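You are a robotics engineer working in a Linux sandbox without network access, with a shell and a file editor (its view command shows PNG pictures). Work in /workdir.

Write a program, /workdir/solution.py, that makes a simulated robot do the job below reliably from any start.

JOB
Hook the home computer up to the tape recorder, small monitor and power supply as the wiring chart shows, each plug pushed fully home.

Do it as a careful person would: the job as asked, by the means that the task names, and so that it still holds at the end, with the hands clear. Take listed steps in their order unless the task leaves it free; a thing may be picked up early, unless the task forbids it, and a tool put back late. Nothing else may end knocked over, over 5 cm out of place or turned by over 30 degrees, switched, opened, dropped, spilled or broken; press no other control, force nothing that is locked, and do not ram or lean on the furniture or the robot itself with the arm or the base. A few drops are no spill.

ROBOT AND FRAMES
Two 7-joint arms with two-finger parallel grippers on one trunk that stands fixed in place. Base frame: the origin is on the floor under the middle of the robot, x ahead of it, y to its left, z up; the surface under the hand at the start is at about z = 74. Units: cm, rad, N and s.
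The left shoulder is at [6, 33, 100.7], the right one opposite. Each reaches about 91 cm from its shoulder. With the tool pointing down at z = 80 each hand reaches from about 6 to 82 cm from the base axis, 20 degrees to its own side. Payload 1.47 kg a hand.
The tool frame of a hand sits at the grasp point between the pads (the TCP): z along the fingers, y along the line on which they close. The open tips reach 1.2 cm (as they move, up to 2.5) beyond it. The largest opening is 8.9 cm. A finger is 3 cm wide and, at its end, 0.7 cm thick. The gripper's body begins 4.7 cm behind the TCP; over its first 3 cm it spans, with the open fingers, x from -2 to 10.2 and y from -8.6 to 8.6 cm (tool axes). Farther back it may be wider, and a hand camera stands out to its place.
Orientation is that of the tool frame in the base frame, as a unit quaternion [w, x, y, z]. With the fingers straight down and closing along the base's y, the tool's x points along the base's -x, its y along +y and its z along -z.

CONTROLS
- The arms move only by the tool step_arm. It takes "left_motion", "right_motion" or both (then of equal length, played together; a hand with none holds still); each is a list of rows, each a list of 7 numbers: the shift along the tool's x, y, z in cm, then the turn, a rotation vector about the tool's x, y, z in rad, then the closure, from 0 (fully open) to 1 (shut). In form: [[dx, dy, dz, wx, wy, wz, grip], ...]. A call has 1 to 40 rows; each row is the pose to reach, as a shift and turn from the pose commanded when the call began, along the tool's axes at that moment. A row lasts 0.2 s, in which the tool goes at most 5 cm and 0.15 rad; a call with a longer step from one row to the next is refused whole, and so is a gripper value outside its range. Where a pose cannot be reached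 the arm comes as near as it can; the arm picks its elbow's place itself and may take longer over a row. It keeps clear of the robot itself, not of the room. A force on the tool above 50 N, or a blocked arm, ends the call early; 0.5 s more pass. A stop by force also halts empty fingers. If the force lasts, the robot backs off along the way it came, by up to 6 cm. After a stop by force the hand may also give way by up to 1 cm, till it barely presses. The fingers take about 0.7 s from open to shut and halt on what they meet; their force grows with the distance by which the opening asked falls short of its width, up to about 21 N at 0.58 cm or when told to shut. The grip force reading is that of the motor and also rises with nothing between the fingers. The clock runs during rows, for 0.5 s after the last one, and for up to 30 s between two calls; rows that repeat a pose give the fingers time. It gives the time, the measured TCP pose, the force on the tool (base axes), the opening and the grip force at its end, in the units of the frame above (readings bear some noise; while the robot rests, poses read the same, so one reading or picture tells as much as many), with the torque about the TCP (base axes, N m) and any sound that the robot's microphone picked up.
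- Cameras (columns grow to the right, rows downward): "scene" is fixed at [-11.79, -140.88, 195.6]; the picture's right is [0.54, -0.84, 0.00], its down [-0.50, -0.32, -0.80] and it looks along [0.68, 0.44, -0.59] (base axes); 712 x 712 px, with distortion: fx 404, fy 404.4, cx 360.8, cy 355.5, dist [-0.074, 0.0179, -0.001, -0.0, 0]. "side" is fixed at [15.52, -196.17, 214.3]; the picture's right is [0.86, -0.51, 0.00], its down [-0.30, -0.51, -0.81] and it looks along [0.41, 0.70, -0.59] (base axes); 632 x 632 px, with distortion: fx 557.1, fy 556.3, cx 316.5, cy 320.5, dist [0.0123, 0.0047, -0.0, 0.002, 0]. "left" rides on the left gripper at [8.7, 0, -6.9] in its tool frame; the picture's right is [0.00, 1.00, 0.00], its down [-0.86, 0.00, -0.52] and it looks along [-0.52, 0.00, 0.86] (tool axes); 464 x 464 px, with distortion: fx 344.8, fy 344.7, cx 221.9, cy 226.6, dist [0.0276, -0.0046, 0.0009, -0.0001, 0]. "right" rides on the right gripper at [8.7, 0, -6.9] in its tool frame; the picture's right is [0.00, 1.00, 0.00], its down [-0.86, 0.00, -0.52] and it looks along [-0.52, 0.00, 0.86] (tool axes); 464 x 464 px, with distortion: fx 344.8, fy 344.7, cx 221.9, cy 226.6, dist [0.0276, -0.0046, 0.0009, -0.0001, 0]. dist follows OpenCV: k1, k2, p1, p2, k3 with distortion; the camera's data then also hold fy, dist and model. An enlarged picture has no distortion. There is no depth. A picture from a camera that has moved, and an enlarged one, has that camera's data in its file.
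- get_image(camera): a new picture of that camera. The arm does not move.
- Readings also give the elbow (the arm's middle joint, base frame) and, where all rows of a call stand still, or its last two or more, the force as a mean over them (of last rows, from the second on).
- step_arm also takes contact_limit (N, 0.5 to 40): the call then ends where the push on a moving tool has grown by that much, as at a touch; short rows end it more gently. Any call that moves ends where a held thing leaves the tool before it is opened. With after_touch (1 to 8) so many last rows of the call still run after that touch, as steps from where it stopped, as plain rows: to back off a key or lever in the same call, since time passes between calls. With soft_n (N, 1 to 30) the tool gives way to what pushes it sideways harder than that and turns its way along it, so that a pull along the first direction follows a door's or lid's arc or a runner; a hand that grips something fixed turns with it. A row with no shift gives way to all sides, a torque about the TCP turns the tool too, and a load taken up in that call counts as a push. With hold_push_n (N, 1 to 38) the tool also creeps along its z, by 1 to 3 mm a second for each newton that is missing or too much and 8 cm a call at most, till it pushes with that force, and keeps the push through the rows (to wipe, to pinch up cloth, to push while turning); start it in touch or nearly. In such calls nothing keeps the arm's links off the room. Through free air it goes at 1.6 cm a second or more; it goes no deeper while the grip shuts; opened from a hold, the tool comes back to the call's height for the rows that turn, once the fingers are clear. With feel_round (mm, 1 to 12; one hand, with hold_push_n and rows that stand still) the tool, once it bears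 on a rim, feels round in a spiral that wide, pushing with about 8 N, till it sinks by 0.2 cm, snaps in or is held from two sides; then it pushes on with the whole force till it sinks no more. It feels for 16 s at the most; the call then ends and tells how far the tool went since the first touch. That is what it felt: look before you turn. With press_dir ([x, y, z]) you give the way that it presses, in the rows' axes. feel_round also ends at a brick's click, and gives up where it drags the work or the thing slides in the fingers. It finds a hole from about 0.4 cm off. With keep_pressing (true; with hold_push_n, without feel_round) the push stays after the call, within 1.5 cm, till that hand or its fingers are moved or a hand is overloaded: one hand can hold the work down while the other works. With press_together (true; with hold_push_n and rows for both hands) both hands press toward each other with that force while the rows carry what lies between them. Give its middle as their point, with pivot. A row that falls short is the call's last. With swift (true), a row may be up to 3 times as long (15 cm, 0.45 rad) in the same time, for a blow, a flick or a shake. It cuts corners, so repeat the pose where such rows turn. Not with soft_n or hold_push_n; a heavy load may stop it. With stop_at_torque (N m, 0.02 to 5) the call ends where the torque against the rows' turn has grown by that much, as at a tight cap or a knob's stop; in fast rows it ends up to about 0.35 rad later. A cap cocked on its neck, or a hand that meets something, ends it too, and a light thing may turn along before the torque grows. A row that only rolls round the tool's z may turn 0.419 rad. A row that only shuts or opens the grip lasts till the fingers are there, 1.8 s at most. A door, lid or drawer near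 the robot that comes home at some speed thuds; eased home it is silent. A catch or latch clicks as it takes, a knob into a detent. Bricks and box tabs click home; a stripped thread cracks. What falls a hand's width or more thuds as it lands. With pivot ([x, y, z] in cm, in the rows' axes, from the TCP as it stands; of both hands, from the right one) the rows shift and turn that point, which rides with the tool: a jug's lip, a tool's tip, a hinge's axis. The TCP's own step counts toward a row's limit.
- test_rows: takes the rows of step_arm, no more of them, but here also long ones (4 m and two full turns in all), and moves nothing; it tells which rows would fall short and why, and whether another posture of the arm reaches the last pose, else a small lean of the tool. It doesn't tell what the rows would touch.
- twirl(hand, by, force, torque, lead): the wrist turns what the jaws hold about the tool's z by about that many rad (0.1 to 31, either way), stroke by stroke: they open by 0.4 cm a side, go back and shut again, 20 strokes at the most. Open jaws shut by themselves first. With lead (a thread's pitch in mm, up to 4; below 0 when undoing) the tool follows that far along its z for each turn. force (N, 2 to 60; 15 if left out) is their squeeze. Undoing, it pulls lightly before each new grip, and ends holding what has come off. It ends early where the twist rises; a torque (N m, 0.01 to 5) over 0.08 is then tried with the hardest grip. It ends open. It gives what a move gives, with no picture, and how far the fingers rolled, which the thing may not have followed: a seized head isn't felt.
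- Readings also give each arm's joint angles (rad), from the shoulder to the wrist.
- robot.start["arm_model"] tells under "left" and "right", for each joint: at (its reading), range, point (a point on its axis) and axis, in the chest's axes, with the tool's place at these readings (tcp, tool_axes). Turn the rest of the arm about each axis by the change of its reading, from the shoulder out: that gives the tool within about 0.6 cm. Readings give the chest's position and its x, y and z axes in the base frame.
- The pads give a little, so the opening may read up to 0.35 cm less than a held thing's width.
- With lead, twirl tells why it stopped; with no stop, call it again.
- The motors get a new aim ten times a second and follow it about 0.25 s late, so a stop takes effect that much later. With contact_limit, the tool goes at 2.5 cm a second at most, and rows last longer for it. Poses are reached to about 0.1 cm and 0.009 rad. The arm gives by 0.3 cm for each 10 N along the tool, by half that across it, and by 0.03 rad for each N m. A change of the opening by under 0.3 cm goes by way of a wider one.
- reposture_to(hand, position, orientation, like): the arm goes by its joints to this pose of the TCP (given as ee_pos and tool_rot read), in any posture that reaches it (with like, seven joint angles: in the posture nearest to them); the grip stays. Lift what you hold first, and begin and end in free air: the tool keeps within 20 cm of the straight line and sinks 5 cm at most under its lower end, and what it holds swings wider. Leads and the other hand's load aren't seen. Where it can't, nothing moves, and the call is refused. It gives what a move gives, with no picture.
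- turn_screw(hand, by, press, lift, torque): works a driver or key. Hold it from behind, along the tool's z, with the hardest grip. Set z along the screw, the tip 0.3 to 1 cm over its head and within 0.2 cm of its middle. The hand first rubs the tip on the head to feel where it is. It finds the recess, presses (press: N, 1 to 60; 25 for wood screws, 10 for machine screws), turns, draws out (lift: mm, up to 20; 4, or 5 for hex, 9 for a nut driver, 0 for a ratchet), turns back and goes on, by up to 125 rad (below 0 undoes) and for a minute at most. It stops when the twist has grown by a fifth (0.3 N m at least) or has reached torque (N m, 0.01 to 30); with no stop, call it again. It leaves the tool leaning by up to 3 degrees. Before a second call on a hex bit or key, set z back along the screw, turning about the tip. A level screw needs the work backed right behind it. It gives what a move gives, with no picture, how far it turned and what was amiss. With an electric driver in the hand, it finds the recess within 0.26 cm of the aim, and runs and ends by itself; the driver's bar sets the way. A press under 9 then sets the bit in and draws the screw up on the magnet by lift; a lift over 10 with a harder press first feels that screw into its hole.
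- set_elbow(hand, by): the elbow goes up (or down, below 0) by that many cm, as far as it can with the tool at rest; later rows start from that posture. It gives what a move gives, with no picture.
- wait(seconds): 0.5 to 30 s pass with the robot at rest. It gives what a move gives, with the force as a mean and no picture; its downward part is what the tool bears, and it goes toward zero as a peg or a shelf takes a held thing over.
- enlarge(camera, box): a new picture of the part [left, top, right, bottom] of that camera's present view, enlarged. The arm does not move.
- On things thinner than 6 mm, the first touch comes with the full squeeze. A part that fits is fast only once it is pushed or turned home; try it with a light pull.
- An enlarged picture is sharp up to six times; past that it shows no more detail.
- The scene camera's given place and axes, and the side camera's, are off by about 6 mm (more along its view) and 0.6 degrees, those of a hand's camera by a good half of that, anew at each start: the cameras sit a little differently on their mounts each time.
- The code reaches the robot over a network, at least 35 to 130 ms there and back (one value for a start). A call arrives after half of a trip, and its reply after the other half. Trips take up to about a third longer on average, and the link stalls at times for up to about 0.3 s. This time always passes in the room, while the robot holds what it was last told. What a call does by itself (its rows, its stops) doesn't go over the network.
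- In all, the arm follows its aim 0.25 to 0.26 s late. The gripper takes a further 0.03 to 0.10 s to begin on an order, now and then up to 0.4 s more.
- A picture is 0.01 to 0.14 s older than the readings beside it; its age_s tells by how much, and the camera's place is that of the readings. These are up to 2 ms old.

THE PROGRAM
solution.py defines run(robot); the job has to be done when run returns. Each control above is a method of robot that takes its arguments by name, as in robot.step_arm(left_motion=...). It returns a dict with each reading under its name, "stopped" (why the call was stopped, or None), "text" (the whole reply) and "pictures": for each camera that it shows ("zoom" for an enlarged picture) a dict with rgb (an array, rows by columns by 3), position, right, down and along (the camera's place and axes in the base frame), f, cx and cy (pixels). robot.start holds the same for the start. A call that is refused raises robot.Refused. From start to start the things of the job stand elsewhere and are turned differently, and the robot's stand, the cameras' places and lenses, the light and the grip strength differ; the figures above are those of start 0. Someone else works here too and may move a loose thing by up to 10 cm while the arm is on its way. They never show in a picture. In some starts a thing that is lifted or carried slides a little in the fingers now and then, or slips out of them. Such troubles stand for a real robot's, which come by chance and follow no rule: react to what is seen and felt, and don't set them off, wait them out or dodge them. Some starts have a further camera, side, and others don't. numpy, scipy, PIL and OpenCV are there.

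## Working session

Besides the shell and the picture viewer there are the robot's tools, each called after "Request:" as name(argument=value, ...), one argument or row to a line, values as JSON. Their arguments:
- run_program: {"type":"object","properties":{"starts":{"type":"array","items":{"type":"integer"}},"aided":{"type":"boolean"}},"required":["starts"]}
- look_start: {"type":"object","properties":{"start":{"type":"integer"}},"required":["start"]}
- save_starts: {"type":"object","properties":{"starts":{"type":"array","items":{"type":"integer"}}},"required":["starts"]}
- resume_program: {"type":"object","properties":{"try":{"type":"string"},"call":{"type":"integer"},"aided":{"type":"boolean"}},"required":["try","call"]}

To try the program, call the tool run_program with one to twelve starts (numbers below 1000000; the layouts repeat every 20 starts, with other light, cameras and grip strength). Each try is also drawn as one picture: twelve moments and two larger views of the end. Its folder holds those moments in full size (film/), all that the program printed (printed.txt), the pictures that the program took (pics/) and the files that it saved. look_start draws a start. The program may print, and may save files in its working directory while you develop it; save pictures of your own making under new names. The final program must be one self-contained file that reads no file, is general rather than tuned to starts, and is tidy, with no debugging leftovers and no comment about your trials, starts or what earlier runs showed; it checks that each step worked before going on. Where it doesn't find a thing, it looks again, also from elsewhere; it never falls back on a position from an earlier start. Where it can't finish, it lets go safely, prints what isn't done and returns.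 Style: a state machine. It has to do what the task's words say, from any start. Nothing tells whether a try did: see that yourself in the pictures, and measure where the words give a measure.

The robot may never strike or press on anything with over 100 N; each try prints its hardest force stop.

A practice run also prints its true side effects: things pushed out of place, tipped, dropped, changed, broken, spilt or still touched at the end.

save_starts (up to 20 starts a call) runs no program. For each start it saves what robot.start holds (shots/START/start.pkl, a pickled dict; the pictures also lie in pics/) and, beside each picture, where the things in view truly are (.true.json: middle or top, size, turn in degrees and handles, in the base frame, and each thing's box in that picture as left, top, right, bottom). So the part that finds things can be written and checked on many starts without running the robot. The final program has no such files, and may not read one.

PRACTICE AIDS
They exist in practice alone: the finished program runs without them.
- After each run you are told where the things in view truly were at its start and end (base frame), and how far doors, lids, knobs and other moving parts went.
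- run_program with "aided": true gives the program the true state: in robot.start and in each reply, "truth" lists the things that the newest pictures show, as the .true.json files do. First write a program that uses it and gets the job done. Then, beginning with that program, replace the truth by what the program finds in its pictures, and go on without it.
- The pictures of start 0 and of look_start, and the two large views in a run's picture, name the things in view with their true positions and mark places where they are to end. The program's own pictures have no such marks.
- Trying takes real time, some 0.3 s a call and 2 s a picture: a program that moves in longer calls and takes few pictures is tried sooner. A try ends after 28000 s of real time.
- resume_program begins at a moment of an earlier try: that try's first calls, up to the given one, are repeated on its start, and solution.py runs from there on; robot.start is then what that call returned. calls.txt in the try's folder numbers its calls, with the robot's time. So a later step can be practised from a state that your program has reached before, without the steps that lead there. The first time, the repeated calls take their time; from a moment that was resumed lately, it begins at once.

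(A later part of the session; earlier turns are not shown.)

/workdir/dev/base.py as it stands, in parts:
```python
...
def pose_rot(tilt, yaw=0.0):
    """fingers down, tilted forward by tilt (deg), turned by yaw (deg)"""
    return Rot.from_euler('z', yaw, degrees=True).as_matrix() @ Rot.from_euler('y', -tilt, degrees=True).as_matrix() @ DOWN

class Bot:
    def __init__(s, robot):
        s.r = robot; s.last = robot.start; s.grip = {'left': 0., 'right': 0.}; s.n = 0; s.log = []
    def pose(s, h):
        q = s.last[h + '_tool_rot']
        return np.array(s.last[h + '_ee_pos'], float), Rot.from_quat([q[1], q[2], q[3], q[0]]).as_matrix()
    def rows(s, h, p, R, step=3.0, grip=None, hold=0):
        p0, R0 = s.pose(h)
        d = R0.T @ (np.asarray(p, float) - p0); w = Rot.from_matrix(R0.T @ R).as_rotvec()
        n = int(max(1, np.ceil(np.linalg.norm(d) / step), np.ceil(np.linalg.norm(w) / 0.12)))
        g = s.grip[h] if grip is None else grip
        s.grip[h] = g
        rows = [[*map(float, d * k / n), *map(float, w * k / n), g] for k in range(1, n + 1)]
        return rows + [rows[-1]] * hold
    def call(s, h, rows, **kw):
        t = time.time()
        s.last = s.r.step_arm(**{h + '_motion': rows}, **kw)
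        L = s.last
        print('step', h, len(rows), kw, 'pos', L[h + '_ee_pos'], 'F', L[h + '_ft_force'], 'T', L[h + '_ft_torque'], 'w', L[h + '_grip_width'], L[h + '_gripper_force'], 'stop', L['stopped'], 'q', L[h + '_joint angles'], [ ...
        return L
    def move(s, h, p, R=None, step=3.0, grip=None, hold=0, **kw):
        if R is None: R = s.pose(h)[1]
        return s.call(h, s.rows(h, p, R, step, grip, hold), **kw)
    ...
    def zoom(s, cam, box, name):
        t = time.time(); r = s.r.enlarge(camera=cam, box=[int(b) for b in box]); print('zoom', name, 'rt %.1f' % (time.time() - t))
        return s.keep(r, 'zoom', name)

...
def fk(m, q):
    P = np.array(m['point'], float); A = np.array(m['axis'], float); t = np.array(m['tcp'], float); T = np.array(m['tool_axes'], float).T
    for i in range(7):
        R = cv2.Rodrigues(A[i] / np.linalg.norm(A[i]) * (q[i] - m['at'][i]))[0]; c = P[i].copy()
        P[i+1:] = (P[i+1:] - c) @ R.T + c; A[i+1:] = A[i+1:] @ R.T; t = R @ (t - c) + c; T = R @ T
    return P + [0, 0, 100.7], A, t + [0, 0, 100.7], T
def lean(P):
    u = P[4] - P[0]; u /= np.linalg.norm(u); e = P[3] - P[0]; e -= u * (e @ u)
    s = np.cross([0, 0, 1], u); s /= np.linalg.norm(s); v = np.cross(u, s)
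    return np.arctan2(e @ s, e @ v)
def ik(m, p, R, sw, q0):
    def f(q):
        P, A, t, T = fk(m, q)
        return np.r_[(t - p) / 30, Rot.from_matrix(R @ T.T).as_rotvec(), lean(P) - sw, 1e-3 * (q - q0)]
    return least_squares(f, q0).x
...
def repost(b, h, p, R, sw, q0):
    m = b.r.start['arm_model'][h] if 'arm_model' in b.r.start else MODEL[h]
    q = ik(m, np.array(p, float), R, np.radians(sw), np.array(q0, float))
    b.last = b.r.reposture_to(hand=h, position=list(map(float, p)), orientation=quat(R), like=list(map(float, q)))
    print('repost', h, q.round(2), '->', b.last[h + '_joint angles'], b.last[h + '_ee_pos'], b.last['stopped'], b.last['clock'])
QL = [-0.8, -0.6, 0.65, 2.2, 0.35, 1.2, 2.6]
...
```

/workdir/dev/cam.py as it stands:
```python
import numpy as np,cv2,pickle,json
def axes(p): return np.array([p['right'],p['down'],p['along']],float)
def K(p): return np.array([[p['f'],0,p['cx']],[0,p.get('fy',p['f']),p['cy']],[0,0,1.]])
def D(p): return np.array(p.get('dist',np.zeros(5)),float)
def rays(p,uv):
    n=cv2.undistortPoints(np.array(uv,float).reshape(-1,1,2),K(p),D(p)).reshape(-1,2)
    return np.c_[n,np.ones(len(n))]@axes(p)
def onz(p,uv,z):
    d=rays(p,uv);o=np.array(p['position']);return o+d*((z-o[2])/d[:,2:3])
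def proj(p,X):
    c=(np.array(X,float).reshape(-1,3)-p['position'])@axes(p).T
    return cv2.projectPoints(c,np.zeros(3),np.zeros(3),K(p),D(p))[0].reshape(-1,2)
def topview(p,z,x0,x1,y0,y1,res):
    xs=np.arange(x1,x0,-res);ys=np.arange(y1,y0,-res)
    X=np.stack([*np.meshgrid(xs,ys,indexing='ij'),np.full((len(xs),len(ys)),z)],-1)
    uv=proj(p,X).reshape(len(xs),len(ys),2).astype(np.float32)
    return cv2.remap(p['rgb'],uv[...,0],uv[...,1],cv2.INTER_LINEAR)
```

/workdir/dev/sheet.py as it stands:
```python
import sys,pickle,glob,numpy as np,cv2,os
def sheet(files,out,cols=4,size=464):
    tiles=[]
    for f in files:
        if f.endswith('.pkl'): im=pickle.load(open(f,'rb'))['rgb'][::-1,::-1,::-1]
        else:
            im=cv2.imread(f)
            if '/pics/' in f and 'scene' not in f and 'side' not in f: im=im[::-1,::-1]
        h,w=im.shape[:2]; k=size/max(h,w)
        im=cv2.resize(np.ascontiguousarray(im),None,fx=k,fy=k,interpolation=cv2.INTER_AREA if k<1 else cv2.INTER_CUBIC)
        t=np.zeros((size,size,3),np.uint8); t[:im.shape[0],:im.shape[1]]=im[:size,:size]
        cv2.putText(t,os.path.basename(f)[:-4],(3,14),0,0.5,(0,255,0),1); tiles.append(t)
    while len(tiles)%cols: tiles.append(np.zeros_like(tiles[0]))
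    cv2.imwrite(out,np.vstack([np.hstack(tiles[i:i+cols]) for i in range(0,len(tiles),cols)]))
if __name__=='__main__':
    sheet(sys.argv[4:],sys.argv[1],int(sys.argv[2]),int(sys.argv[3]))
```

```bash
cd /workdir; R=runs/003_start6; grep -E '^(step|repost)' $R/printed.txt | cut -c1-190 | head -14; python3 dev/sheet.py view/a.png 4 464 $R/k{00,01,04,08,10,03,07,09}*.pkl
```

```text
step right 6 {} pos [48.01, -19.96, 91.97] F [-0.1, 0.1, 0.5] T [-0.03, 0.03, -0.01] w 8.89 0.1 stop None q [0.335, -0.042, -0.035, 2.232, 0.0, 0.953, -2.84] [] t 1.8 rt 1.7
repost left [-1.15 -0.47  1.15  2.1   0.45  1.28  2.96] -> [-1.145, -0.466, 1.147, 2.096, 0.443, 1.279, 2.965] [48.03, 24.99, 99.97] None 9.2
step left 15 {} pos [47.98, 10.04, 95.89] F [-0.6, 0.5, -1.1] T [-0.01, -0.01, 0.02] w 8.88 0.1 stop None q [-0.559, -0.035, 0.728, 2.279, 1.086, 1.058, 1.079] [] t 13.0 rt 3.4
step right 14 {} pos [48.02, -19.97, 92.02] F [-0.5, 0.6, 0.9] T [-0.01, -0.02, -0.02] w 8.89 0.1 stop None q [0.295, -0.042, 0.005, 2.229, -0.002, 0.956, -1.269] [] t 16.4 rt 2.5
step right 4 {} pos [48.02, -19.97, 92.02] F [-0.1, 0.4, -1.3] T [-0.03, 0.01, 0.0] w 5.3 0.1 stop None q [0.295, -0.042, 0.005, 2.229, -0.002, 0.956, -1.271] [] t 17.8 rt 0.9
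step right 4 {} pos [47.93, -20.04, 92.02] F [-0.1, -1.0, 0.3] T [0.02, 0.01, 0.02] w 2.47 0.0 stop None q [0.295, -0.051, 0.005, 2.241, 0.003, 0.946, -1.274] [] t 19.3 rt 1.1
step right 4 {} pos [48.01, -20.01, 91.88] F [0.0, 0.3, -0.4] T [-0.01, -0.02, 0.01] w 1.21 0.0 stop None q [0.295, -0.042, 0.005, 2.232, -0.002, 0.951, -1.271] [] t 20.8 rt 1.2
step right 4 {} pos [47.96, -19.93, 92.01] F [0.0, 0.6, -0.1] T [0.04, -0.01, -0.01] w 0.0 22.2 stop None q [0.295, -0.044, 0.007, 2.232, -0.002, 0.955, -1.269] [] t 22.3 rt 1.1
step right 14 {} pos [48.08, -20.12, 92.06] F [0.4, 0.4, 1.4] T [0.01, 0.0, -0.03] w 0.0 22.5 stop None q [0.316, -0.04, -0.021, 2.224, 0.007, 0.962, -2.852] [] t 25.8 rt 3.5
step right 5 {} pos [48.19, -15.96, 80.0] F [0.1, 0.4, 0.6] T [0.01, 0.03, 0.0] w 0.0 22.6 stop None q [0.356, 0.225, 0.028, 2.297, -0.009, 0.618, -2.751] [] t 27.4 rt 1.9
step right 16 {'contact_limit': 3} pos [47.94, -16.01, 76.44] F [0.2, 0.5, -0.3] T [0.0, 0.03, 0.0] w 0.0 22.4 stop stopped in row 15 (right hand): the force on the tool changed by as much a
step right 3 {} pos [48.01, -15.94, 78.9] F [-0.1, -0.2, -0.2] T [-0.01, 0.01, -0.04] w 0.0 22.2 stop None q [0.506, 0.182, -0.127, 2.506, -0.356, 0.225, -2.416] [] t 32.1 rt 1.5
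step right 12 {'contact_limit': 3} pos [47.88, -15.83, 76.75] F [-1.1, -0.9, 1.0] T [0.0, 0.07, -0.04] w 0.0 22.8 stop stopped in row 10 (right hand): the force on the tool changed by as muc
step right 3 {} pos [48.02, -16.04, 77.96] F [-0.3, 0.1, -0.2] T [-0.01, 0.01, 0.0] w 2.47 0.1 stop None q [0.478, 0.208, -0.106, 2.512, -0.353, 0.187, -2.433] [] t 35.8 rt 2.0
```

View /workdir/view/a.png

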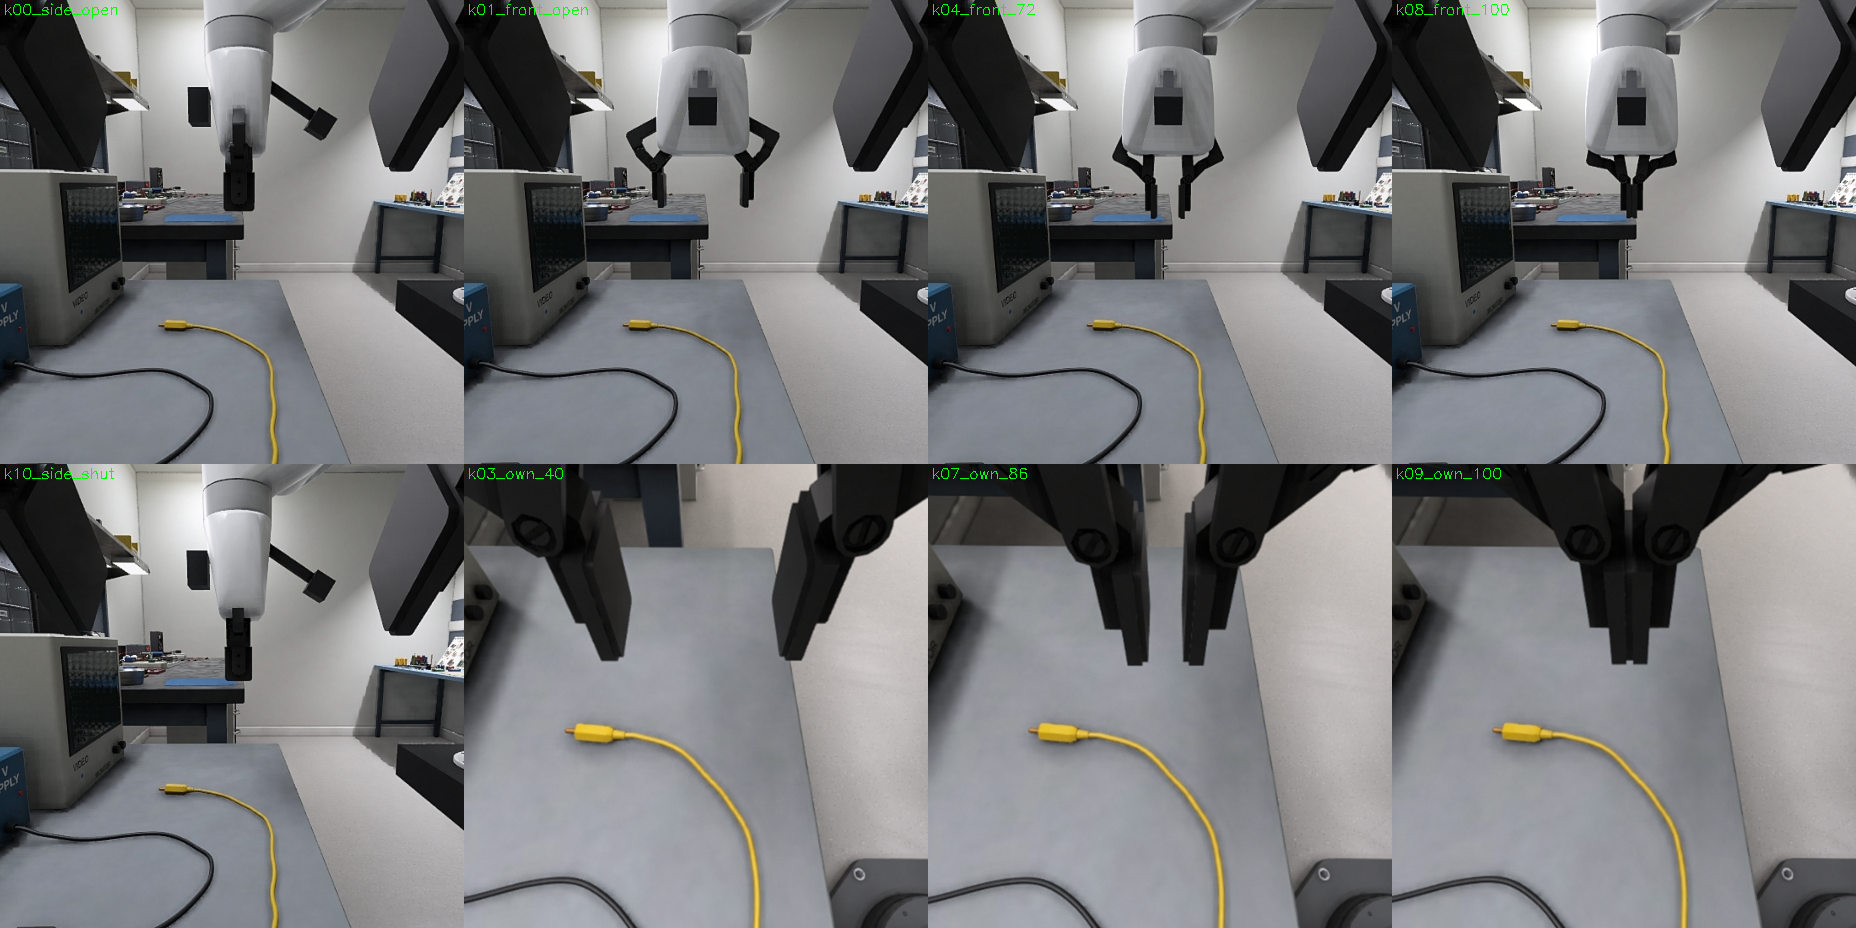

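```bash
cd /workdir; python3 - <<'E'
s=open('dev/base.py').read()
s=s.replace("s.n = 0; s.log = []","s.n = 0; s.log = []; s.cmd = {}")
s=s.replace("        p0, R0 = s.pose(h)\n        d = R0.T","        p0, R0 = s.cmd.get(h) or s.pose(h)\n        s.cmd[h] = (np.array(p, float), R)\n        d = R0.T")
s=s.replace("        L = s.last\n","""        L = s.last
        if h in s.cmd:
            p, R = s.pose(h); print('   err', (p - s.cmd[h][0]).round(2), Rot.from_matrix(R @ s.cmd[h][1].T).as_rotvec().round(3))
        if L['stopped'] or 'hold_push_n' in kw or 'soft_n' in kw: s.cmd.pop(h, None)
""")
s=s.replace("if R is None: R = s.pose(h)[1]","if R is None: R = (s.cmd.get(h) or s.pose(h))[1]")
s=s.replace("    print('repost'","    b.cmd[h] = (np.array(p, float), R)\n    print('repost'")
s+='''
def zoom_at(b, h, X, half, name):
    p, R = b.pose(h)
    c = R.T @ (np.array(X, float) - p) - [8.7, 0, -6.9]
    c = np.array([[0, 1, 0], [-.8557, 0, -.5175], [-.5175, 0, .8557]]) @ c
    u, v = 222 + 344.8 * c[0] / c[2], 226.6 + 344.8 * c[1] / c[2]
    r = max(39, half / c[2] * 344.8)
    u = np.clip(u, r, 463 - r); v = np.clip(v, r, 463 - r)
    return b.zoom(h, [u - r, v - r, u + r, v + r], name)
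'''
open('dev/base.py','w').write(s)
E
cat > dev/e3.py <<'E'

def run(robot):
    b = Bot(robot)
    P = np.array([61.4, 0.5, 74.6])
    repost(b, 'left', [48, 25, 100], pose_rot(0), -30, QL)
    b.move('left', [62, 17, 88], pose_rot(35, -90))
    zoom_at(b, 'left', P, 3.5, 'side')
    for n, Y in (('y', [59.5, 7.6]), ('k', P[:2])):
        b.move('right', [Y[0] + 3.9, Y[1] - 0, 86], pose_rot(-31)) if n == 'k' else None
    zoom_at(b, 'right', P, 3.5, 'top')
    R = pose_rot(15)
    G = np.array([61.4 - 0.4 - 0.65, 0.5, 76.92])
    b.move('right', G + [0, 0, 3], R, grip=0.72, hold=2)
    zoom_at(b, 'right', P, 3.5, 'own_above')
    b.move('right', G, R, step=0.6)
    zoom_at(b, 'left', P, 3.5, 'side_down')
    zoom_at(b, 'right', P, 3.5, 'own_down')
    b.move('right', G, R, grip=1.0, hold=3)
    zoom_at(b, 'left', P, 3.5, 'side_shut')
    zoom_at(b, 'right', P, 3.5, 'own_shut')
    b.move('right', G + [0, 0, 2.4], R, step=0.6)
    zoom_at(b, 'left', P + [0, 0, 2.4], 3.5, 'side_up')
    zoom_at(b, 'right', P + [0, 0, 2.4], 3.5, 'own_up')
    S = np.array([68.71, -0.62, 77.0]); Z = Rot.from_euler('z', 3, degrees=True).as_matrix()
    off = Z @ (G - (P + [2.4, 0, 0])); ax = Z[:, 0]
    b.move('right', S + off - ax * 1.0 - [0, 0, 1.3], Z @ R, step=0.6)
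    zoom_at(b, 'right', S - ax, 2.5, 'own_low')
    b.move('right', S + off - ax * 0.5, Z @ R, step=0.6)
    zoom_at(b, 'right', S - ax, 2.5, 'own_front')
    zoom_at(b, 'left', S - ax * 2, 3.5, 'side_front')
    for k in range(9):
        r = b.move('right', S + off + ax * (-0.1 + 0.2 * k), Z @ R, hold=3)
        if abs(r['right_ft_force'][0]) > 25: break
    zoom_at(b, 'right', S - ax, 2.5, 'own_in')
    zoom_at(b, 'left', S - ax * 2, 3.5, 'side_in')
E
cat dev/base.py dev/e3.py > solution.py
```

```text
(no output)
```

Request:
run_program(
  starts=[6],
  aided=true,
)

```text
start 6: the program ran to its end; ended at 37 s after 32 calls; force stops 0; side effects: none; picture: runs/004_start6/film.png
truly, at the start (base frame, cm): white lead middle [49.1, 28.5, 74.3]; white plug middle [57.1, 35.2, 74.6], turned -90.0 degrees; white plug middle [57.2, 23.2, 74.6], turned -90.0 degrees; red lead middle [40.7, 22.6, 74.1]; red plug middle [49.6, 34.8, 74.6], turned -87.0 degrees; red plug middle [50.8, 11.3, 74.6], turned -87.0 degrees; yellow lead middle [48.2, -6.8, 74.3]; yellow plug middle [59.5, 7.6, 74.6], turned -95.0 degrees; yellow plug middle [56.5, -23.2, 74.6], turned -95.0 degrees; black lead middle [57.4, -8.0, 74.4]; black plug middle [61.4, 0.5, 74.6], turned -90.0 degrees; tape recorder middle [79.3, 34.5, 77.3], turned -90.0 degrees; power supply middle [80.5, -11.5, 78.5], turned -90.0 degrees; small monitor middle [78.8, -28.5, 84.5], turned -90.0 degrees; home computer middle [78.4, 10.4, 77.5], turned -87.0 degrees
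truly, at the end (base frame, cm): white lead middle [49.1, 28.5, 74.3]; white plug middle [57.1, 35.2, 74.6], turned -90.0 degrees; white plug middle [57.2, 23.2, 74.6], turned -90.0 degrees; red lead middle [40.7, 22.6, 74.1]; red plug middle [49.6, 34.8, 74.6], turned -87.0 degrees; red plug middle [50.8, 11.3, 74.6], turned -87.0 degrees; yellow lead middle [48.2, -6.8, 74.3]; yellow plug middle [59.5, 7.6, 74.6], turned -95.0 degrees; yellow plug middle [56.5, -23.2, 74.6], turned -95.0 degrees; black lead middle [57.4, -8.0, 74.4]; black plug middle [61.4, 0.5, 74.6], turned -90.0 degrees; power supply middle [80.5, -11.5, 78.5], turned -90.0 degrees; home computer middle [78.4, 10.4, 77.5], turned -87.0 degrees; small monitor middle [78.8, -28.5, 84.5], turned -90.0 degrees; tape recorder middle [79.3, 34.5, 77.3], turned -90.0 degrees
t 1.0
   err [-4.7  -2.67  5.04] [-0.003 -0.153 -0.001]
step right 3 {} pos [60.07, -3.5, 84.36] F [0.0, -0.7, -0.2] T [0.0, -0.01, -0.02] w 0.0 22.3 stop None q [0.539, 0.442, -0.016, 1.953, -0.478, 0.421, -2.26] ['stops so far: 1'] t 24.4 rt 0.8
zoom own_front rt 1.5
zoom side_front rt 0.8
   err [-4.66 -2.68  5.04] [-0.005 -0.154 -0.003]
step right 4 {} pos [60.5, -3.49, 84.36] F [0.5, -0.5, 0.0] T [-0.03, -0.02, 0.01] w 0.0 22.5 stop None q [0.532, 0.452, -0.012, 1.937, -0.473, 0.426, -2.269] ['stops so far: 1'] t 25.9 rt 1.0
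   err [-4.65 -2.65  5.13] [-0.005 -0.154 -0.003]
step right 4 {} pos [60.71, -3.45, 84.45] F [0.0, -0.5, 0.1] T [0.01, -0.01, 0.02] w 0.0 22.4 stop None q [0.531, 0.456, -0.01, 1.929, -0.469, 0.429, -2.274] ['stops so far: 1'] t 27.3 rt 0.9
   err [-4.65 -2.63  5.23] [-0.005 -0.154 -0.003]
step right 4 {} pos [60.91, -3.41, 84.55] F [0.3, 0.6, 0.2] T [0.0, 0.0, 0.05] w 0.0 22.1 stop None q [0.527, 0.459, -0.007, 1.92, -0.466, 0.435, -2.279] ['stops so far: 1'] t 28.6 rt 0.9
   err [-4.63 -2.73  5.23] [-0.005 -0.154 -0.003]
step right 4 {} pos [61.13, -3.5, 84.55] F [0.0, -0.3, 0.1] T [0.01, -0.01, 0.01] w 0.0 22.6 stop None q [0.524, 0.463, -0.005, 1.915, -0.464, 0.436, -2.285] ['stops so far: 1'] t 30.0 rt 1.0
   err [-4.72 -2.65  5.23] [-0.005 -0.154 -0.001]
step right 4 {} pos [61.24, -3.41, 84.55] F [-0.4, 0.3, 0.7] T [0.02, 0.03, 0.0] w 0.0 23.0 stop None q [0.548, 0.468, -0.031, 1.909, -0.44, 0.435, -2.302] ['stops so far: 1'] t 31.4 rt 1.7
   err [-4.69 -2.66  5.27] [-0.005 -0.154 -0.003]
step right 4 {} pos [61.47, -3.41, 84.59] F [-0.4, 0.4, 0.1] T [0.02, 0.01, 0.0] w 0.0 22.8 stop None q [0.545, 0.471, -0.03, 1.901, -0.438, 0.436, -2.307] ['stops so far: 1'] t 32.8 rt 1.2
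   err [-4.76 -2.7   5.33] [-0.005 -0.154 -0.003]
step right 4 {} pos [61.6, -3.44, 84.65] F [0.6, 0.2, -0.2] T [0.02, 0.02, 0.01] w 0.0 22.8 stop None q [0.541, 0.473, -0.028, 1.895, -0.435, 0.44, -2.311] ['stops so far: 1'] t 34.1 rt 0.9
   err [-4.74 -2.69  5.37] [-0.005 -0.154 -0.003]
step right 4 {} pos [61.82, -3.42, 84.69] F [0.3, 0.3, -0.5] T [0.0, 0.01, -0.03] w 0.0 22.5 stop None q [0.538, 0.478, -0.026, 1.888, -0.433, 0.442, -2.316] ['stops so far: 1'] t 35.5 rt 1.0
   err [-4.7  -2.67  5.46] [-0.005 -0.154 -0.003]
step right 4 {} pos [62.06, -3.39, 84.78] F [-0.3, 0.2, -0.5] T [0.03, 0.0, 0.03] w 0.0 22.6 stop None q [0.536, 0.482, -0.024, 1.878, -0.429, 0.447, -2.32] ['stops so far: 1'] t 36.9 rt 1.7
zoom own_in rt 0.9
zoom side_in rt 0.9
```

```bash
cd /workdir; R=runs/004_start6; cut -c1-420 $R/printed.txt | head -16; python3 dev/sheet.py view/a.png 4 464 $R/k{00,01,02,03}*.pkl
```

```text
repost left [-1.15 -0.47  1.15  2.1   0.45  1.28  2.96] -> [-1.141, -0.471, 1.14, 2.101, 0.449, 1.278, 2.955] [47.99, 25.05, 100.0] None 7.5
   err [-6.02  3.56  5.1 ] [0.215 0.2   0.641]
step left 14 {} pos [55.98, 20.56, 93.1] F [-0.8, 0.5, 0.9] T [-0.02, -0.02, 0.02] w 8.88 0.1 stop stopped in row 10 (left hand): the arm was blocked (forearm on something outside); the commanded pose is now the measured one q [-0.958, 0.18, 1.133, 2.129, 0.225, 0.771, 2.255] ['the left forearm leant on something, up to 29 N', 'stops so far: 1', 'stopped in row 10 (left hand): the arm was blocked (forearm on somethin
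zoom side rt 1.4
   err [-5.75 -2.65  5.21] [-0.004 -0.155  0.001]
step right 10 {} pos [59.55, -2.15, 91.21] F [-0.4, -0.6, 0.8] T [0.01, 0.01, 0.03] w 8.89 0.1 stop None q [0.426, 1.148, 0.122, 0.398, 0.07, 1.941, -2.634] ['stops so far: 1'] t 13.2 rt 2.4
zoom top rt 1.5
   err [-4.67 -2.6   4.53] [ 0.002 -0.155 -0.002]
step right 9 {} pos [55.68, -2.1, 84.45] F [0.6, 0.7, -0.8] T [0.04, 0.03, 0.0] w 2.49 0.1 stop None q [0.658, 0.363, -0.073, 2.065, -0.524, 0.414, -2.094] ['stops so far: 1'] t 15.8 rt 1.7
zoom own_above rt 1.1
   err [-4.18 -2.83  4.51] [ 0.002 -0.155 -0.002]
step right 5 {} pos [56.17, -2.33, 81.43] F [-1.0, 0.3, -0.5] T [0.03, 0.03, 0.02] w 2.49 0.0 stop None q [0.661, 0.435, -0.096, 2.058, -0.565, 0.349, -2.053] ['stops so far: 1'] t 17.4 rt 1.1
zoom side_down rt 1.1
zoom own_down rt 0.8
   err [-4.21 -2.84  4.5 ] [ 0.002 -0.155 -0.002]
step right 4 {} pos [56.14, -2.34, 81.42] F [-0.9, -0.5, 0.3] T [0.0, 0.03, -0.01] w 0.0 22.9 stop None q [0.661, 0.435, -0.096, 2.058, -0.565, 0.349, -2.053] ['stops so far: 1'] t 19.2 rt 1.0
```

View /workdir/view/a.png

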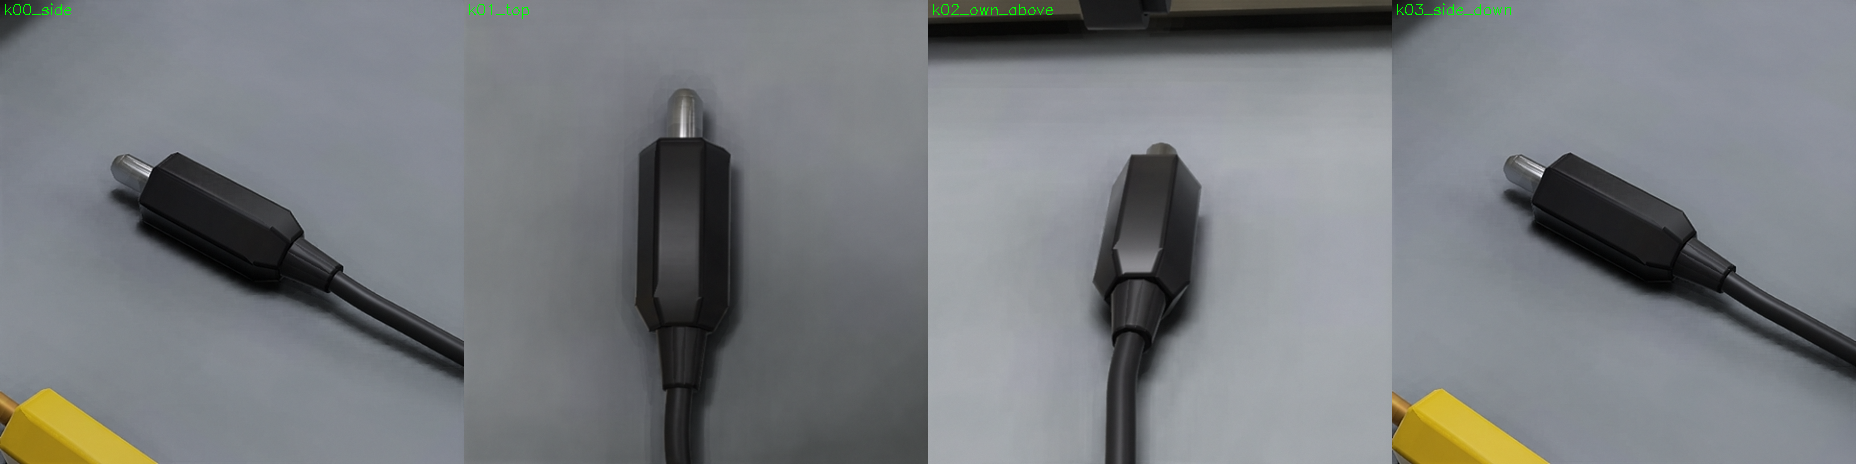

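```bash
cd /workdir; python3 - <<'E'
import sys;sys.path.insert(0,'dev')
from base import *
from cam import *
np.set_printoptions(precision=2,suppress=True,linewidth=200)
m=pickle.load(open('shots/2/start.pkl','rb'))['arm_model']['left']
for n,q in [('A',[0.281,-0.358,-0.449,2.951,-0.538,0.19,0]),('B',[0.429,-0.459,-0.194,2.632,-0.105,0.96,0]),('C',[-0.958,0.18,1.133,2.129,0.225,0.771,2.255]),('free obs',[-0.559,-0.037,0.728,2.281,1.086,1.058,1.08]),('free2',[0.344,-0.48,-0.087,2.119,-0.04,1.501,-2.871]),('free10',[0.415,-0.433,-0.115,2.04,-0.049,1.531,0]),('free14',[0.389,-0.449,-0.101,2.1,-0.045,1.489,0]),('free5',[0.447,-0.302,-0.293,2.121,-0.089,1.311,0]),('free17(+5)',[0.552,-0.45,-0.379,2.168,-0.164,1.396,0])]:
    P,A,t,T=fk(m,q);print(n,'elbow',P[3],'ax',A[3],'wrist',P[4],'fore',-A[4],'lean',np.degrees(lean(P)).round(),[(P[3]+A[3]*8-A[4]*s)[1].round(1) for s in (0,10,20)])
p=pickle.load(open('runs/004_start6/k01_top.pkl','rb'))
fl=lambda u,v:(463-u%464,463-v%464)
for n,uv,z in [('tip',(684,88),74.6),('pinL',(667,130),74.6),('pinR',(702,130),74.6),('fronttop',(682,138),75.2),('frontL',(639,153),74.6),('frontR',(730,153),74.6),('rearL',(636,305),74.6),('rearR',(728,305),74.6),('chamL',(650,331),74.6),('chamR',(714,331),74.6),('coneL',(658,333),74.6),('coneR',(706,333),74.6),('endL',(663,389),74.6),('endR',(697,389),74.6),('cabL',(666,420),74.5),('cabR',(691,420),74.5)]:
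    print(n,onz(p,[fl(*uv)],z)[0])
E
```

```text
A elbow [  1.03  36.81 129.79] ax [-0.14  0.98 -0.15] wrist [ 24.99  36.26 104.13] fore [ 0.51 -0.06 -0.86] lean 9.0 [np.float64(44.6), np.float64(44.0), np.float64(43.4)]
B elbow [ -1.18  37.4  129.25] ax [ 0.25  0.96 -0.09] wrist [ 30.    28.11 116.04] fore [ 0.78 -0.25 -0.57] lean 6.0 [np.float64(45.1), np.float64(42.6), np.float64(40.0)]
C elbow [ 14.17  36.34 129.12] ax [ 0.17  0.97 -0.16] wrist [ 45.49  28.69 115.24] fore [ 0.78 -0.23 -0.59] lean 10.0 [np.float64(44.1), np.float64(41.8), np.float64(39.5)]
free obs elbow [ 10.25  31.54 130.12] ax [0.17 0.99 0.02] wrist [ 41.34  26.63 114.54] fore [ 0.77 -0.11 -0.63] lean -2.0 [np.float64(39.4), np.float64(38.3), np.float64(37.1)]
free2 elbow [ -2.21  36.43 129.1 ] ax [ 0.26  0.96 -0.04] wrist [ 31.32  27.48 134.45] fore [ 0.96 -0.27 -0.07] lean 4.0 [np.float64(44.1), np.float64(41.5), np.float64(38.8)]
free10 elbow [ -0.67  36.6  129.48] ax [ 0.31  0.95 -0.05] wrist [ 32.29  26.34 135.9 ] fore [ 0.95 -0.31 -0.04] lean 5.0 [np.float64(44.2), np.float64(41.1), np.float64(38.1)]
free14 elbow [ -1.21  36.53 129.36] ax [ 0.29  0.96 -0.04] wrist [ 32.09  26.52 134.27] fore [ 0.95 -0.3  -0.08] lean 4.0 [np.float64(44.2), np.float64(41.2), np.float64(38.2)]
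free5 elbow [  3.13  36.06 130.16] ax [ 0.17  0.98 -0.09] wrist [ 37.71  30.13 128.85] fore [ 0.95 -0.18 -0.26] lean 7.0 [np.float64(43.9), np.float64(42.1), np.float64(40.3)]
free17(+5) elbow [ -0.09  39.04 129.2 ] ax [ 0.2   0.97 -0.16] wrist [ 34.29  32.06 130.84] fore [ 0.96 -0.23 -0.17] lean 14.0 [np.float64(46.8), np.float64(44.5), np.float64(42.2)]
tip [63.69  0.62 74.6 ]
pinL [63.01  0.87 74.6 ]
pinR [63.02  0.33 74.6 ]
fronttop [62.69  0.57 75.2 ]
frontL [62.65  1.29 74.6 ]
frontR [62.65 -0.1  74.6 ]
rearL [60.26  1.28 74.6 ]
rearR [60.27 -0.11 74.6 ]
chamL [59.86  1.06 74.6 ]
chamR [59.87  0.1  74.6 ]
coneL [59.83  0.94 74.6 ]
coneR [59.84  0.22 74.6 ]
endL [58.98  0.85 74.6 ]
endR [58.98  0.34 74.6 ]
cabL [58.52  0.8  74.5 ]
cabR [58.52  0.43 74.5 ]
```

```bash
cd /workdir; python3 - <<'E'
s=open('dev/base.py').read()
s=s.replace("        if L['stopped'] or 'hold","        if h in s.cmd and np.linalg.norm(p - s.cmd[h][0]) > 1: s.cmd.pop(h)\n        if L['stopped'] or 'hold")
s+='''
def track(m, q, p, R, n=15):
    q = np.array(q, float); _, _, t0, T0 = fk(m, q); w = Rot.from_matrix(T0.T @ R).as_rotvec(); out = []
    for k in range(1, n + 1):
        pk = t0 + (np.array(p) - t0) * k / n; Rk = T0 @ Rot.from_rotvec(w * k / n).as_matrix()
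        for it in range(3):
            P, A, t, T = fk(m, q); J = np.vstack([np.cross(A, t - P).T / 100, A.T])
            q = q + J.T @ np.linalg.solve(J @ J.T + 1e-5 * np.eye(6), np.r_[(pk - t) / 100, Rot.from_matrix(Rk @ T.T).as_rotvec()])
        out.append(q)
    return out
def bulge(m, q):
    P, A, t, T = fk(m, q)
    return max((P[3] + A[3] * 8 - A[4] * s)[1] + 6 for s in (0, 10, 18))
'''
open('dev/base.py','w').write(s)
s=open('dev/e3.py').read()
s=s.replace("repost(b, 'left', [48, 25, 100], pose_rot(0), -30, QL)","repost(b, 'left', [55, 22, 98], pose_rot(10, -50), -45, QL)")
a=s.index("    for n, Y in");e=s.index("    R = pose_rot(15)")
s=s[:a]+s[e:]
open('dev/e3.py','w').write(s)
E
python3 - <<'E'
import sys;sys.path.insert(0,'dev')
from base import *
m=pickle.load(open('shots/6/start.pkl','rb'))['arm_model']['left']
q=ik(m,np.array([55,22,98.]),pose_rot(10,-50),np.radians(-45),np.array(QL));print(q)
for q in track(m,q,[62,17,88],pose_rot(35,-90))[::3]: print(q.round(2),bulge(m,q),np.degrees(lean(fk(m,q)[0])))
E
cat dev/base.py dev/e3.py > solution.py
```

```text
[-1.55866448 -0.68570617  1.43137145  1.97691215  0.8701578   1.28849884
  1.87152783]
[-1.58 -0.66  1.47  1.98  0.89  1.27  1.82] 33.70148499871851 -43.118446621242114
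[-1.69 -0.6   1.6   1.97  0.95  1.22  1.65] 35.20525629273176 -37.96543235438234
[-1.84 -0.57  1.76  1.94  1.03  1.21  1.47] 36.412418564800795 -34.5866587109546
[-2.02 -0.6   1.91  1.89  1.11  1.25  1.28] 37.255468268282215 -33.50823883461335
[-2.18 -0.65  2.05  1.81  1.2   1.32  1.1 ] 37.96673588330917 -33.80805535531705
```

Request:
run_program(
  starts=[6],
  aided=true,
)

```text
start 6: the program ran to its end; ended at 33 s after 30 calls; force stops 0; side effects: hu black a is still touched; picture: runs/005_start6/film.png
truly, at the start (base frame, cm): white lead middle [49.1, 28.5, 74.3]; white plug middle [57.1, 35.2, 74.6], turned -90.0 degrees; white plug middle [57.2, 23.2, 74.6], turned -90.0 degrees; red lead middle [40.7, 22.6, 74.1]; red plug middle [49.6, 34.8, 74.6], turned -87.0 degrees; red plug middle [50.8, 11.3, 74.6], turned -87.0 degrees; yellow lead middle [48.2, -6.8, 74.3]; yellow plug middle [59.5, 7.6, 74.6], turned -95.0 degrees; yellow plug middle [56.5, -23.2, 74.6], turned -95.0 degrees; black lead middle [57.4, -8.0, 74.4]; black plug middle [61.4, 0.5, 74.6], turned -90.0 degrees; tape recorder middle [79.3, 34.5, 77.3], turned -90.0 degrees; power supply middle [80.5, -11.5, 78.5], turned -90.0 degrees; small monitor middle [78.8, -28.5, 84.5], turned -90.0 degrees; home computer middle [78.4, 10.4, 77.5], turned -87.0 degrees
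truly, at the end (base frame, cm): white lead middle [49.1, 28.5, 74.3]; white plug middle [57.1, 35.2, 74.6], turned -90.0 degrees; white plug middle [57.2, 23.2, 74.6], turned -90.0 degrees; red lead middle [40.7, 22.6, 74.1]; red plug middle [49.6, 34.8, 74.6], turned -87.0 degrees; red plug middle [50.8, 11.3, 74.6], turned -87.0 degrees; yellow lead middle [48.2, -6.8, 74.3]; yellow plug middle [59.5, 7.6, 74.6], turned -95.0 degrees; yellow plug middle [56.5, -23.2, 74.6], turned -95.0 degrees; black lead middle [59.5, -8.1, 74.7]; black plug middle [66.9, -0.7, 76.7], turned -87.0 degrees; home computer middle [78.4, 10.4, 77.5], turned -87.0 degrees; power supply middle [80.5, -11.5, 78.5], turned -90.0 degrees; tape recorder middle [79.3, 34.5, 77.3], turned -90.0 degrees; small monitor middle [78.8, -28.5, 84.5], turned -90.0 degrees; wiring chart middle [105.7, 20.5, 87.3], turned -90.0 degrees
 F [-0.3, 0.7, 1.0] T [0.0, 0.0, -0.01] w 1.45 27.7 stop None q [0.482, 0.75, 0.054, 1.592, -0.283, 0.585, -2.456] [] t 19.2 rt 4.8
zoom own_low rt 1.3
   err [ 0.03  0.07 -0.02] [-0.001  0.001 -0.002]
step right 3 {} pos [64.8, -0.76, 79.3] F [0.1, -0.1, 0.3] T [0.02, -0.01, -0.01] w 1.45 27.3 stop None q [0.475, 0.737, 0.063, 1.573, -0.278, 0.616, -2.466] [] t 20.4 rt 2.6
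zoom own_front rt 1.3
zoom side_front rt 1.3
   err [ 0.02  0.04 -0.06] [-0.001  0.001 -0.002]
step right 4 {} pos [65.18, -0.77, 79.26] F [-0.7, 0.3, -0.1] T [-0.01, -0.01, 0.03] w 1.45 27.5 stop None q [0.471, 0.747, 0.065, 1.555, -0.276, 0.623, -2.473] [] t 21.9 rt 2.2
   err [-0.04  0.07 -0.05] [ 0.001 -0.001  0.   ]
step right 4 {} pos [65.32, -0.73, 79.27] F [0.7, 0.9, 1.1] T [0.02, -0.08, 0.02] w 1.45 28.0 stop None q [0.469, 0.75, 0.065, 1.55, -0.278, 0.621, -2.473] [] t 23.2 rt 3.7
   err [-0.04  0.05 -0.04] [-0.001  0.001 -0.   ]
step right 4 {} pos [65.52, -0.73, 79.28] F [-2.3, 0.6, 2.3] T [0.02, -0.01, 0.04] w 1.45 27.2 stop None q [0.468, 0.757, 0.068, 1.536, -0.274, 0.634, -2.48] [] t 24.6 rt 2.1
   err [-0.17  0.05 -0.08] [-0.003  0.003 -0.002]
step right 4 {} pos [65.59, -0.72, 79.24] F [-4.3, 0.2, 1.3] T [0.01, 0.02, -0.03] w 1.45 28.0 stop None q [0.468, 0.761, 0.066, 1.529, -0.274, 0.637, -2.478] [] t 26.0 rt 2.0
   err [-0.24  0.04 -0.05] [-0.001  0.007  0.002]
step right 4 {} pos [65.72, -0.72, 79.27] F [-5.8, -0.1, 1.1] T [0.03, 0.09, 0.02] w 1.45 28.2 stop None q [0.464, 0.768, 0.072, 1.518, -0.271, 0.646, -2.487] [] t 27.3 rt 2.0
   err [-0.37  0.07 -0.13] [-0.003  0.009 -0.   ]
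step right 4 {} pos [65.79, -0.68, 79.19] F [-7.2, -1.7, 3.0] T [-0.02, 0.09, -0.05] w 1.45 28.0 stop None q [0.464, 0.771, 0.07, 1.511, -0.271, 0.651, -2.485] [] t 28.7 rt 3.1
   err [-0.42 -0.05 -0.26] [-0.003  0.013 -0.   ]
step right 4 {} pos [65.94, -0.79, 79.06] F [-8.0, -0.6, 1.3] T [-0.01, 0.13, 0.02] w 1.34 28.2 stop None q [0.461, 0.778, 0.072, 1.503, -0.269, 0.654, -2.491] [] t 30.0 rt 2.2
   err [-0.6  -0.04 -0.28] [-0.005  0.013 -0.001]
step right 4 {} pos [65.96, -0.77, 79.04] F [-12.8, -2.5, 2.2] T [-0.01, 0.17, -0.04] w 1.34 28.0 stop None q [0.461, 0.782, 0.073, 1.497, -0.269, 0.661, -2.491] [] t 31.4 rt 2.0
   err [-0.78 -0.03 -0.3 ] [-0.007  0.019 -0.003]
step right 4 {} pos [65.98, -0.75, 79.02] F [-13.9, -3.3, 1.9] T [-0.05, 0.21, -0.04] w 1.34 28.0 stop None q [0.459, 0.785, 0.075, 1.489, -0.267, 0.67, -2.494] [] t 32.8 rt 2.5
zoom own_in rt 1.8
zoom side_in rt 0.9
```

```bash
cd /workdir; R=runs/005_start6; cut -c1-150 $R/printed.txt | grep -v ^zoom | head -14; python3 dev/sheet.py view/a.png 4 464 $R/k{02,04,06,10,03,05,07,08,09,11,12}*.pkl
```

```text
repost left [-1.56 -0.69  1.43  1.98  0.87  1.29  1.87] -> [-1.555, -0.667, 1.438, 1.977, 0.85, 1.274, 1.883] [55.0, 22.03, 97.98] None 6.3
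   err [-0.09  0.04 -0.06] [-0.003  0.    -0.003]
step left 7 {} pos [61.91, 17.04, 87.94] F [-0.9, 0.5, 0.8] T [-0.03, -0.03, 0.02] w 8.88 0.1 stop None q [-2.283, -0.7, 2.131, 1.747, 1.243, 1.374, 0
   err [0.04 0.   0.02] [-0.002  0.001 -0.   ]
step right 13 {} pos [60.39, 0.5, 79.94] F [-0.4, -0.6, 0.7] T [-0.02, 0.03, -0.02] w 2.5 0.1 stop None q [0.541, 0.635, 0.045, 1.721, -0.307, 0.59, -
   err [-0.04  0.07  0.01] [-0.002  0.001 -0.   ]
step right 5 {} pos [60.31, 0.57, 76.93] F [-1.3, 0.2, 0.6] T [0.03, -0.03, 0.01] w 2.5 0.0 stop None q [0.548, 0.695, 0.037, 1.719, -0.328, 0.532, -2
   err [0.   0.09 0.04] [-0.002  0.001 -0.   ]
step right 4 {} pos [60.35, 0.59, 76.96] F [-1.0, 0.3, -0.6] T [0.01, 0.02, -0.02] w 1.45 28.2 stop None q [0.546, 0.695, 0.037, 1.717, -0.326, 0.534,
   err [-0.15  0.1  -0.08] [-0.002  0.001 -0.   ]
step right 5 {} pos [60.2, 0.6, 79.24] F [0.5, 0.4, -1.1] T [-0.02, 0.01, 0.0] w 1.45 28.0 stop None q [0.564, 0.646, 0.023, 1.726, -0.291, 0.572, -2.
   err [ 0.1   0.11 -0.1 ] [-0.001  0.001 -0.   ]
step right 8 {} pos [64.37, -0.74, 77.92] F [-0.3, 0.7, 1.0] T [0.0, 0.0, -0.01] w 1.45 27.7 stop None q [0.482, 0.75, 0.054, 1.592, -0.283, 0.585, -2
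   err [ 0.03  0.07 -0.02] [-0.001  0.001 -0.002]
```

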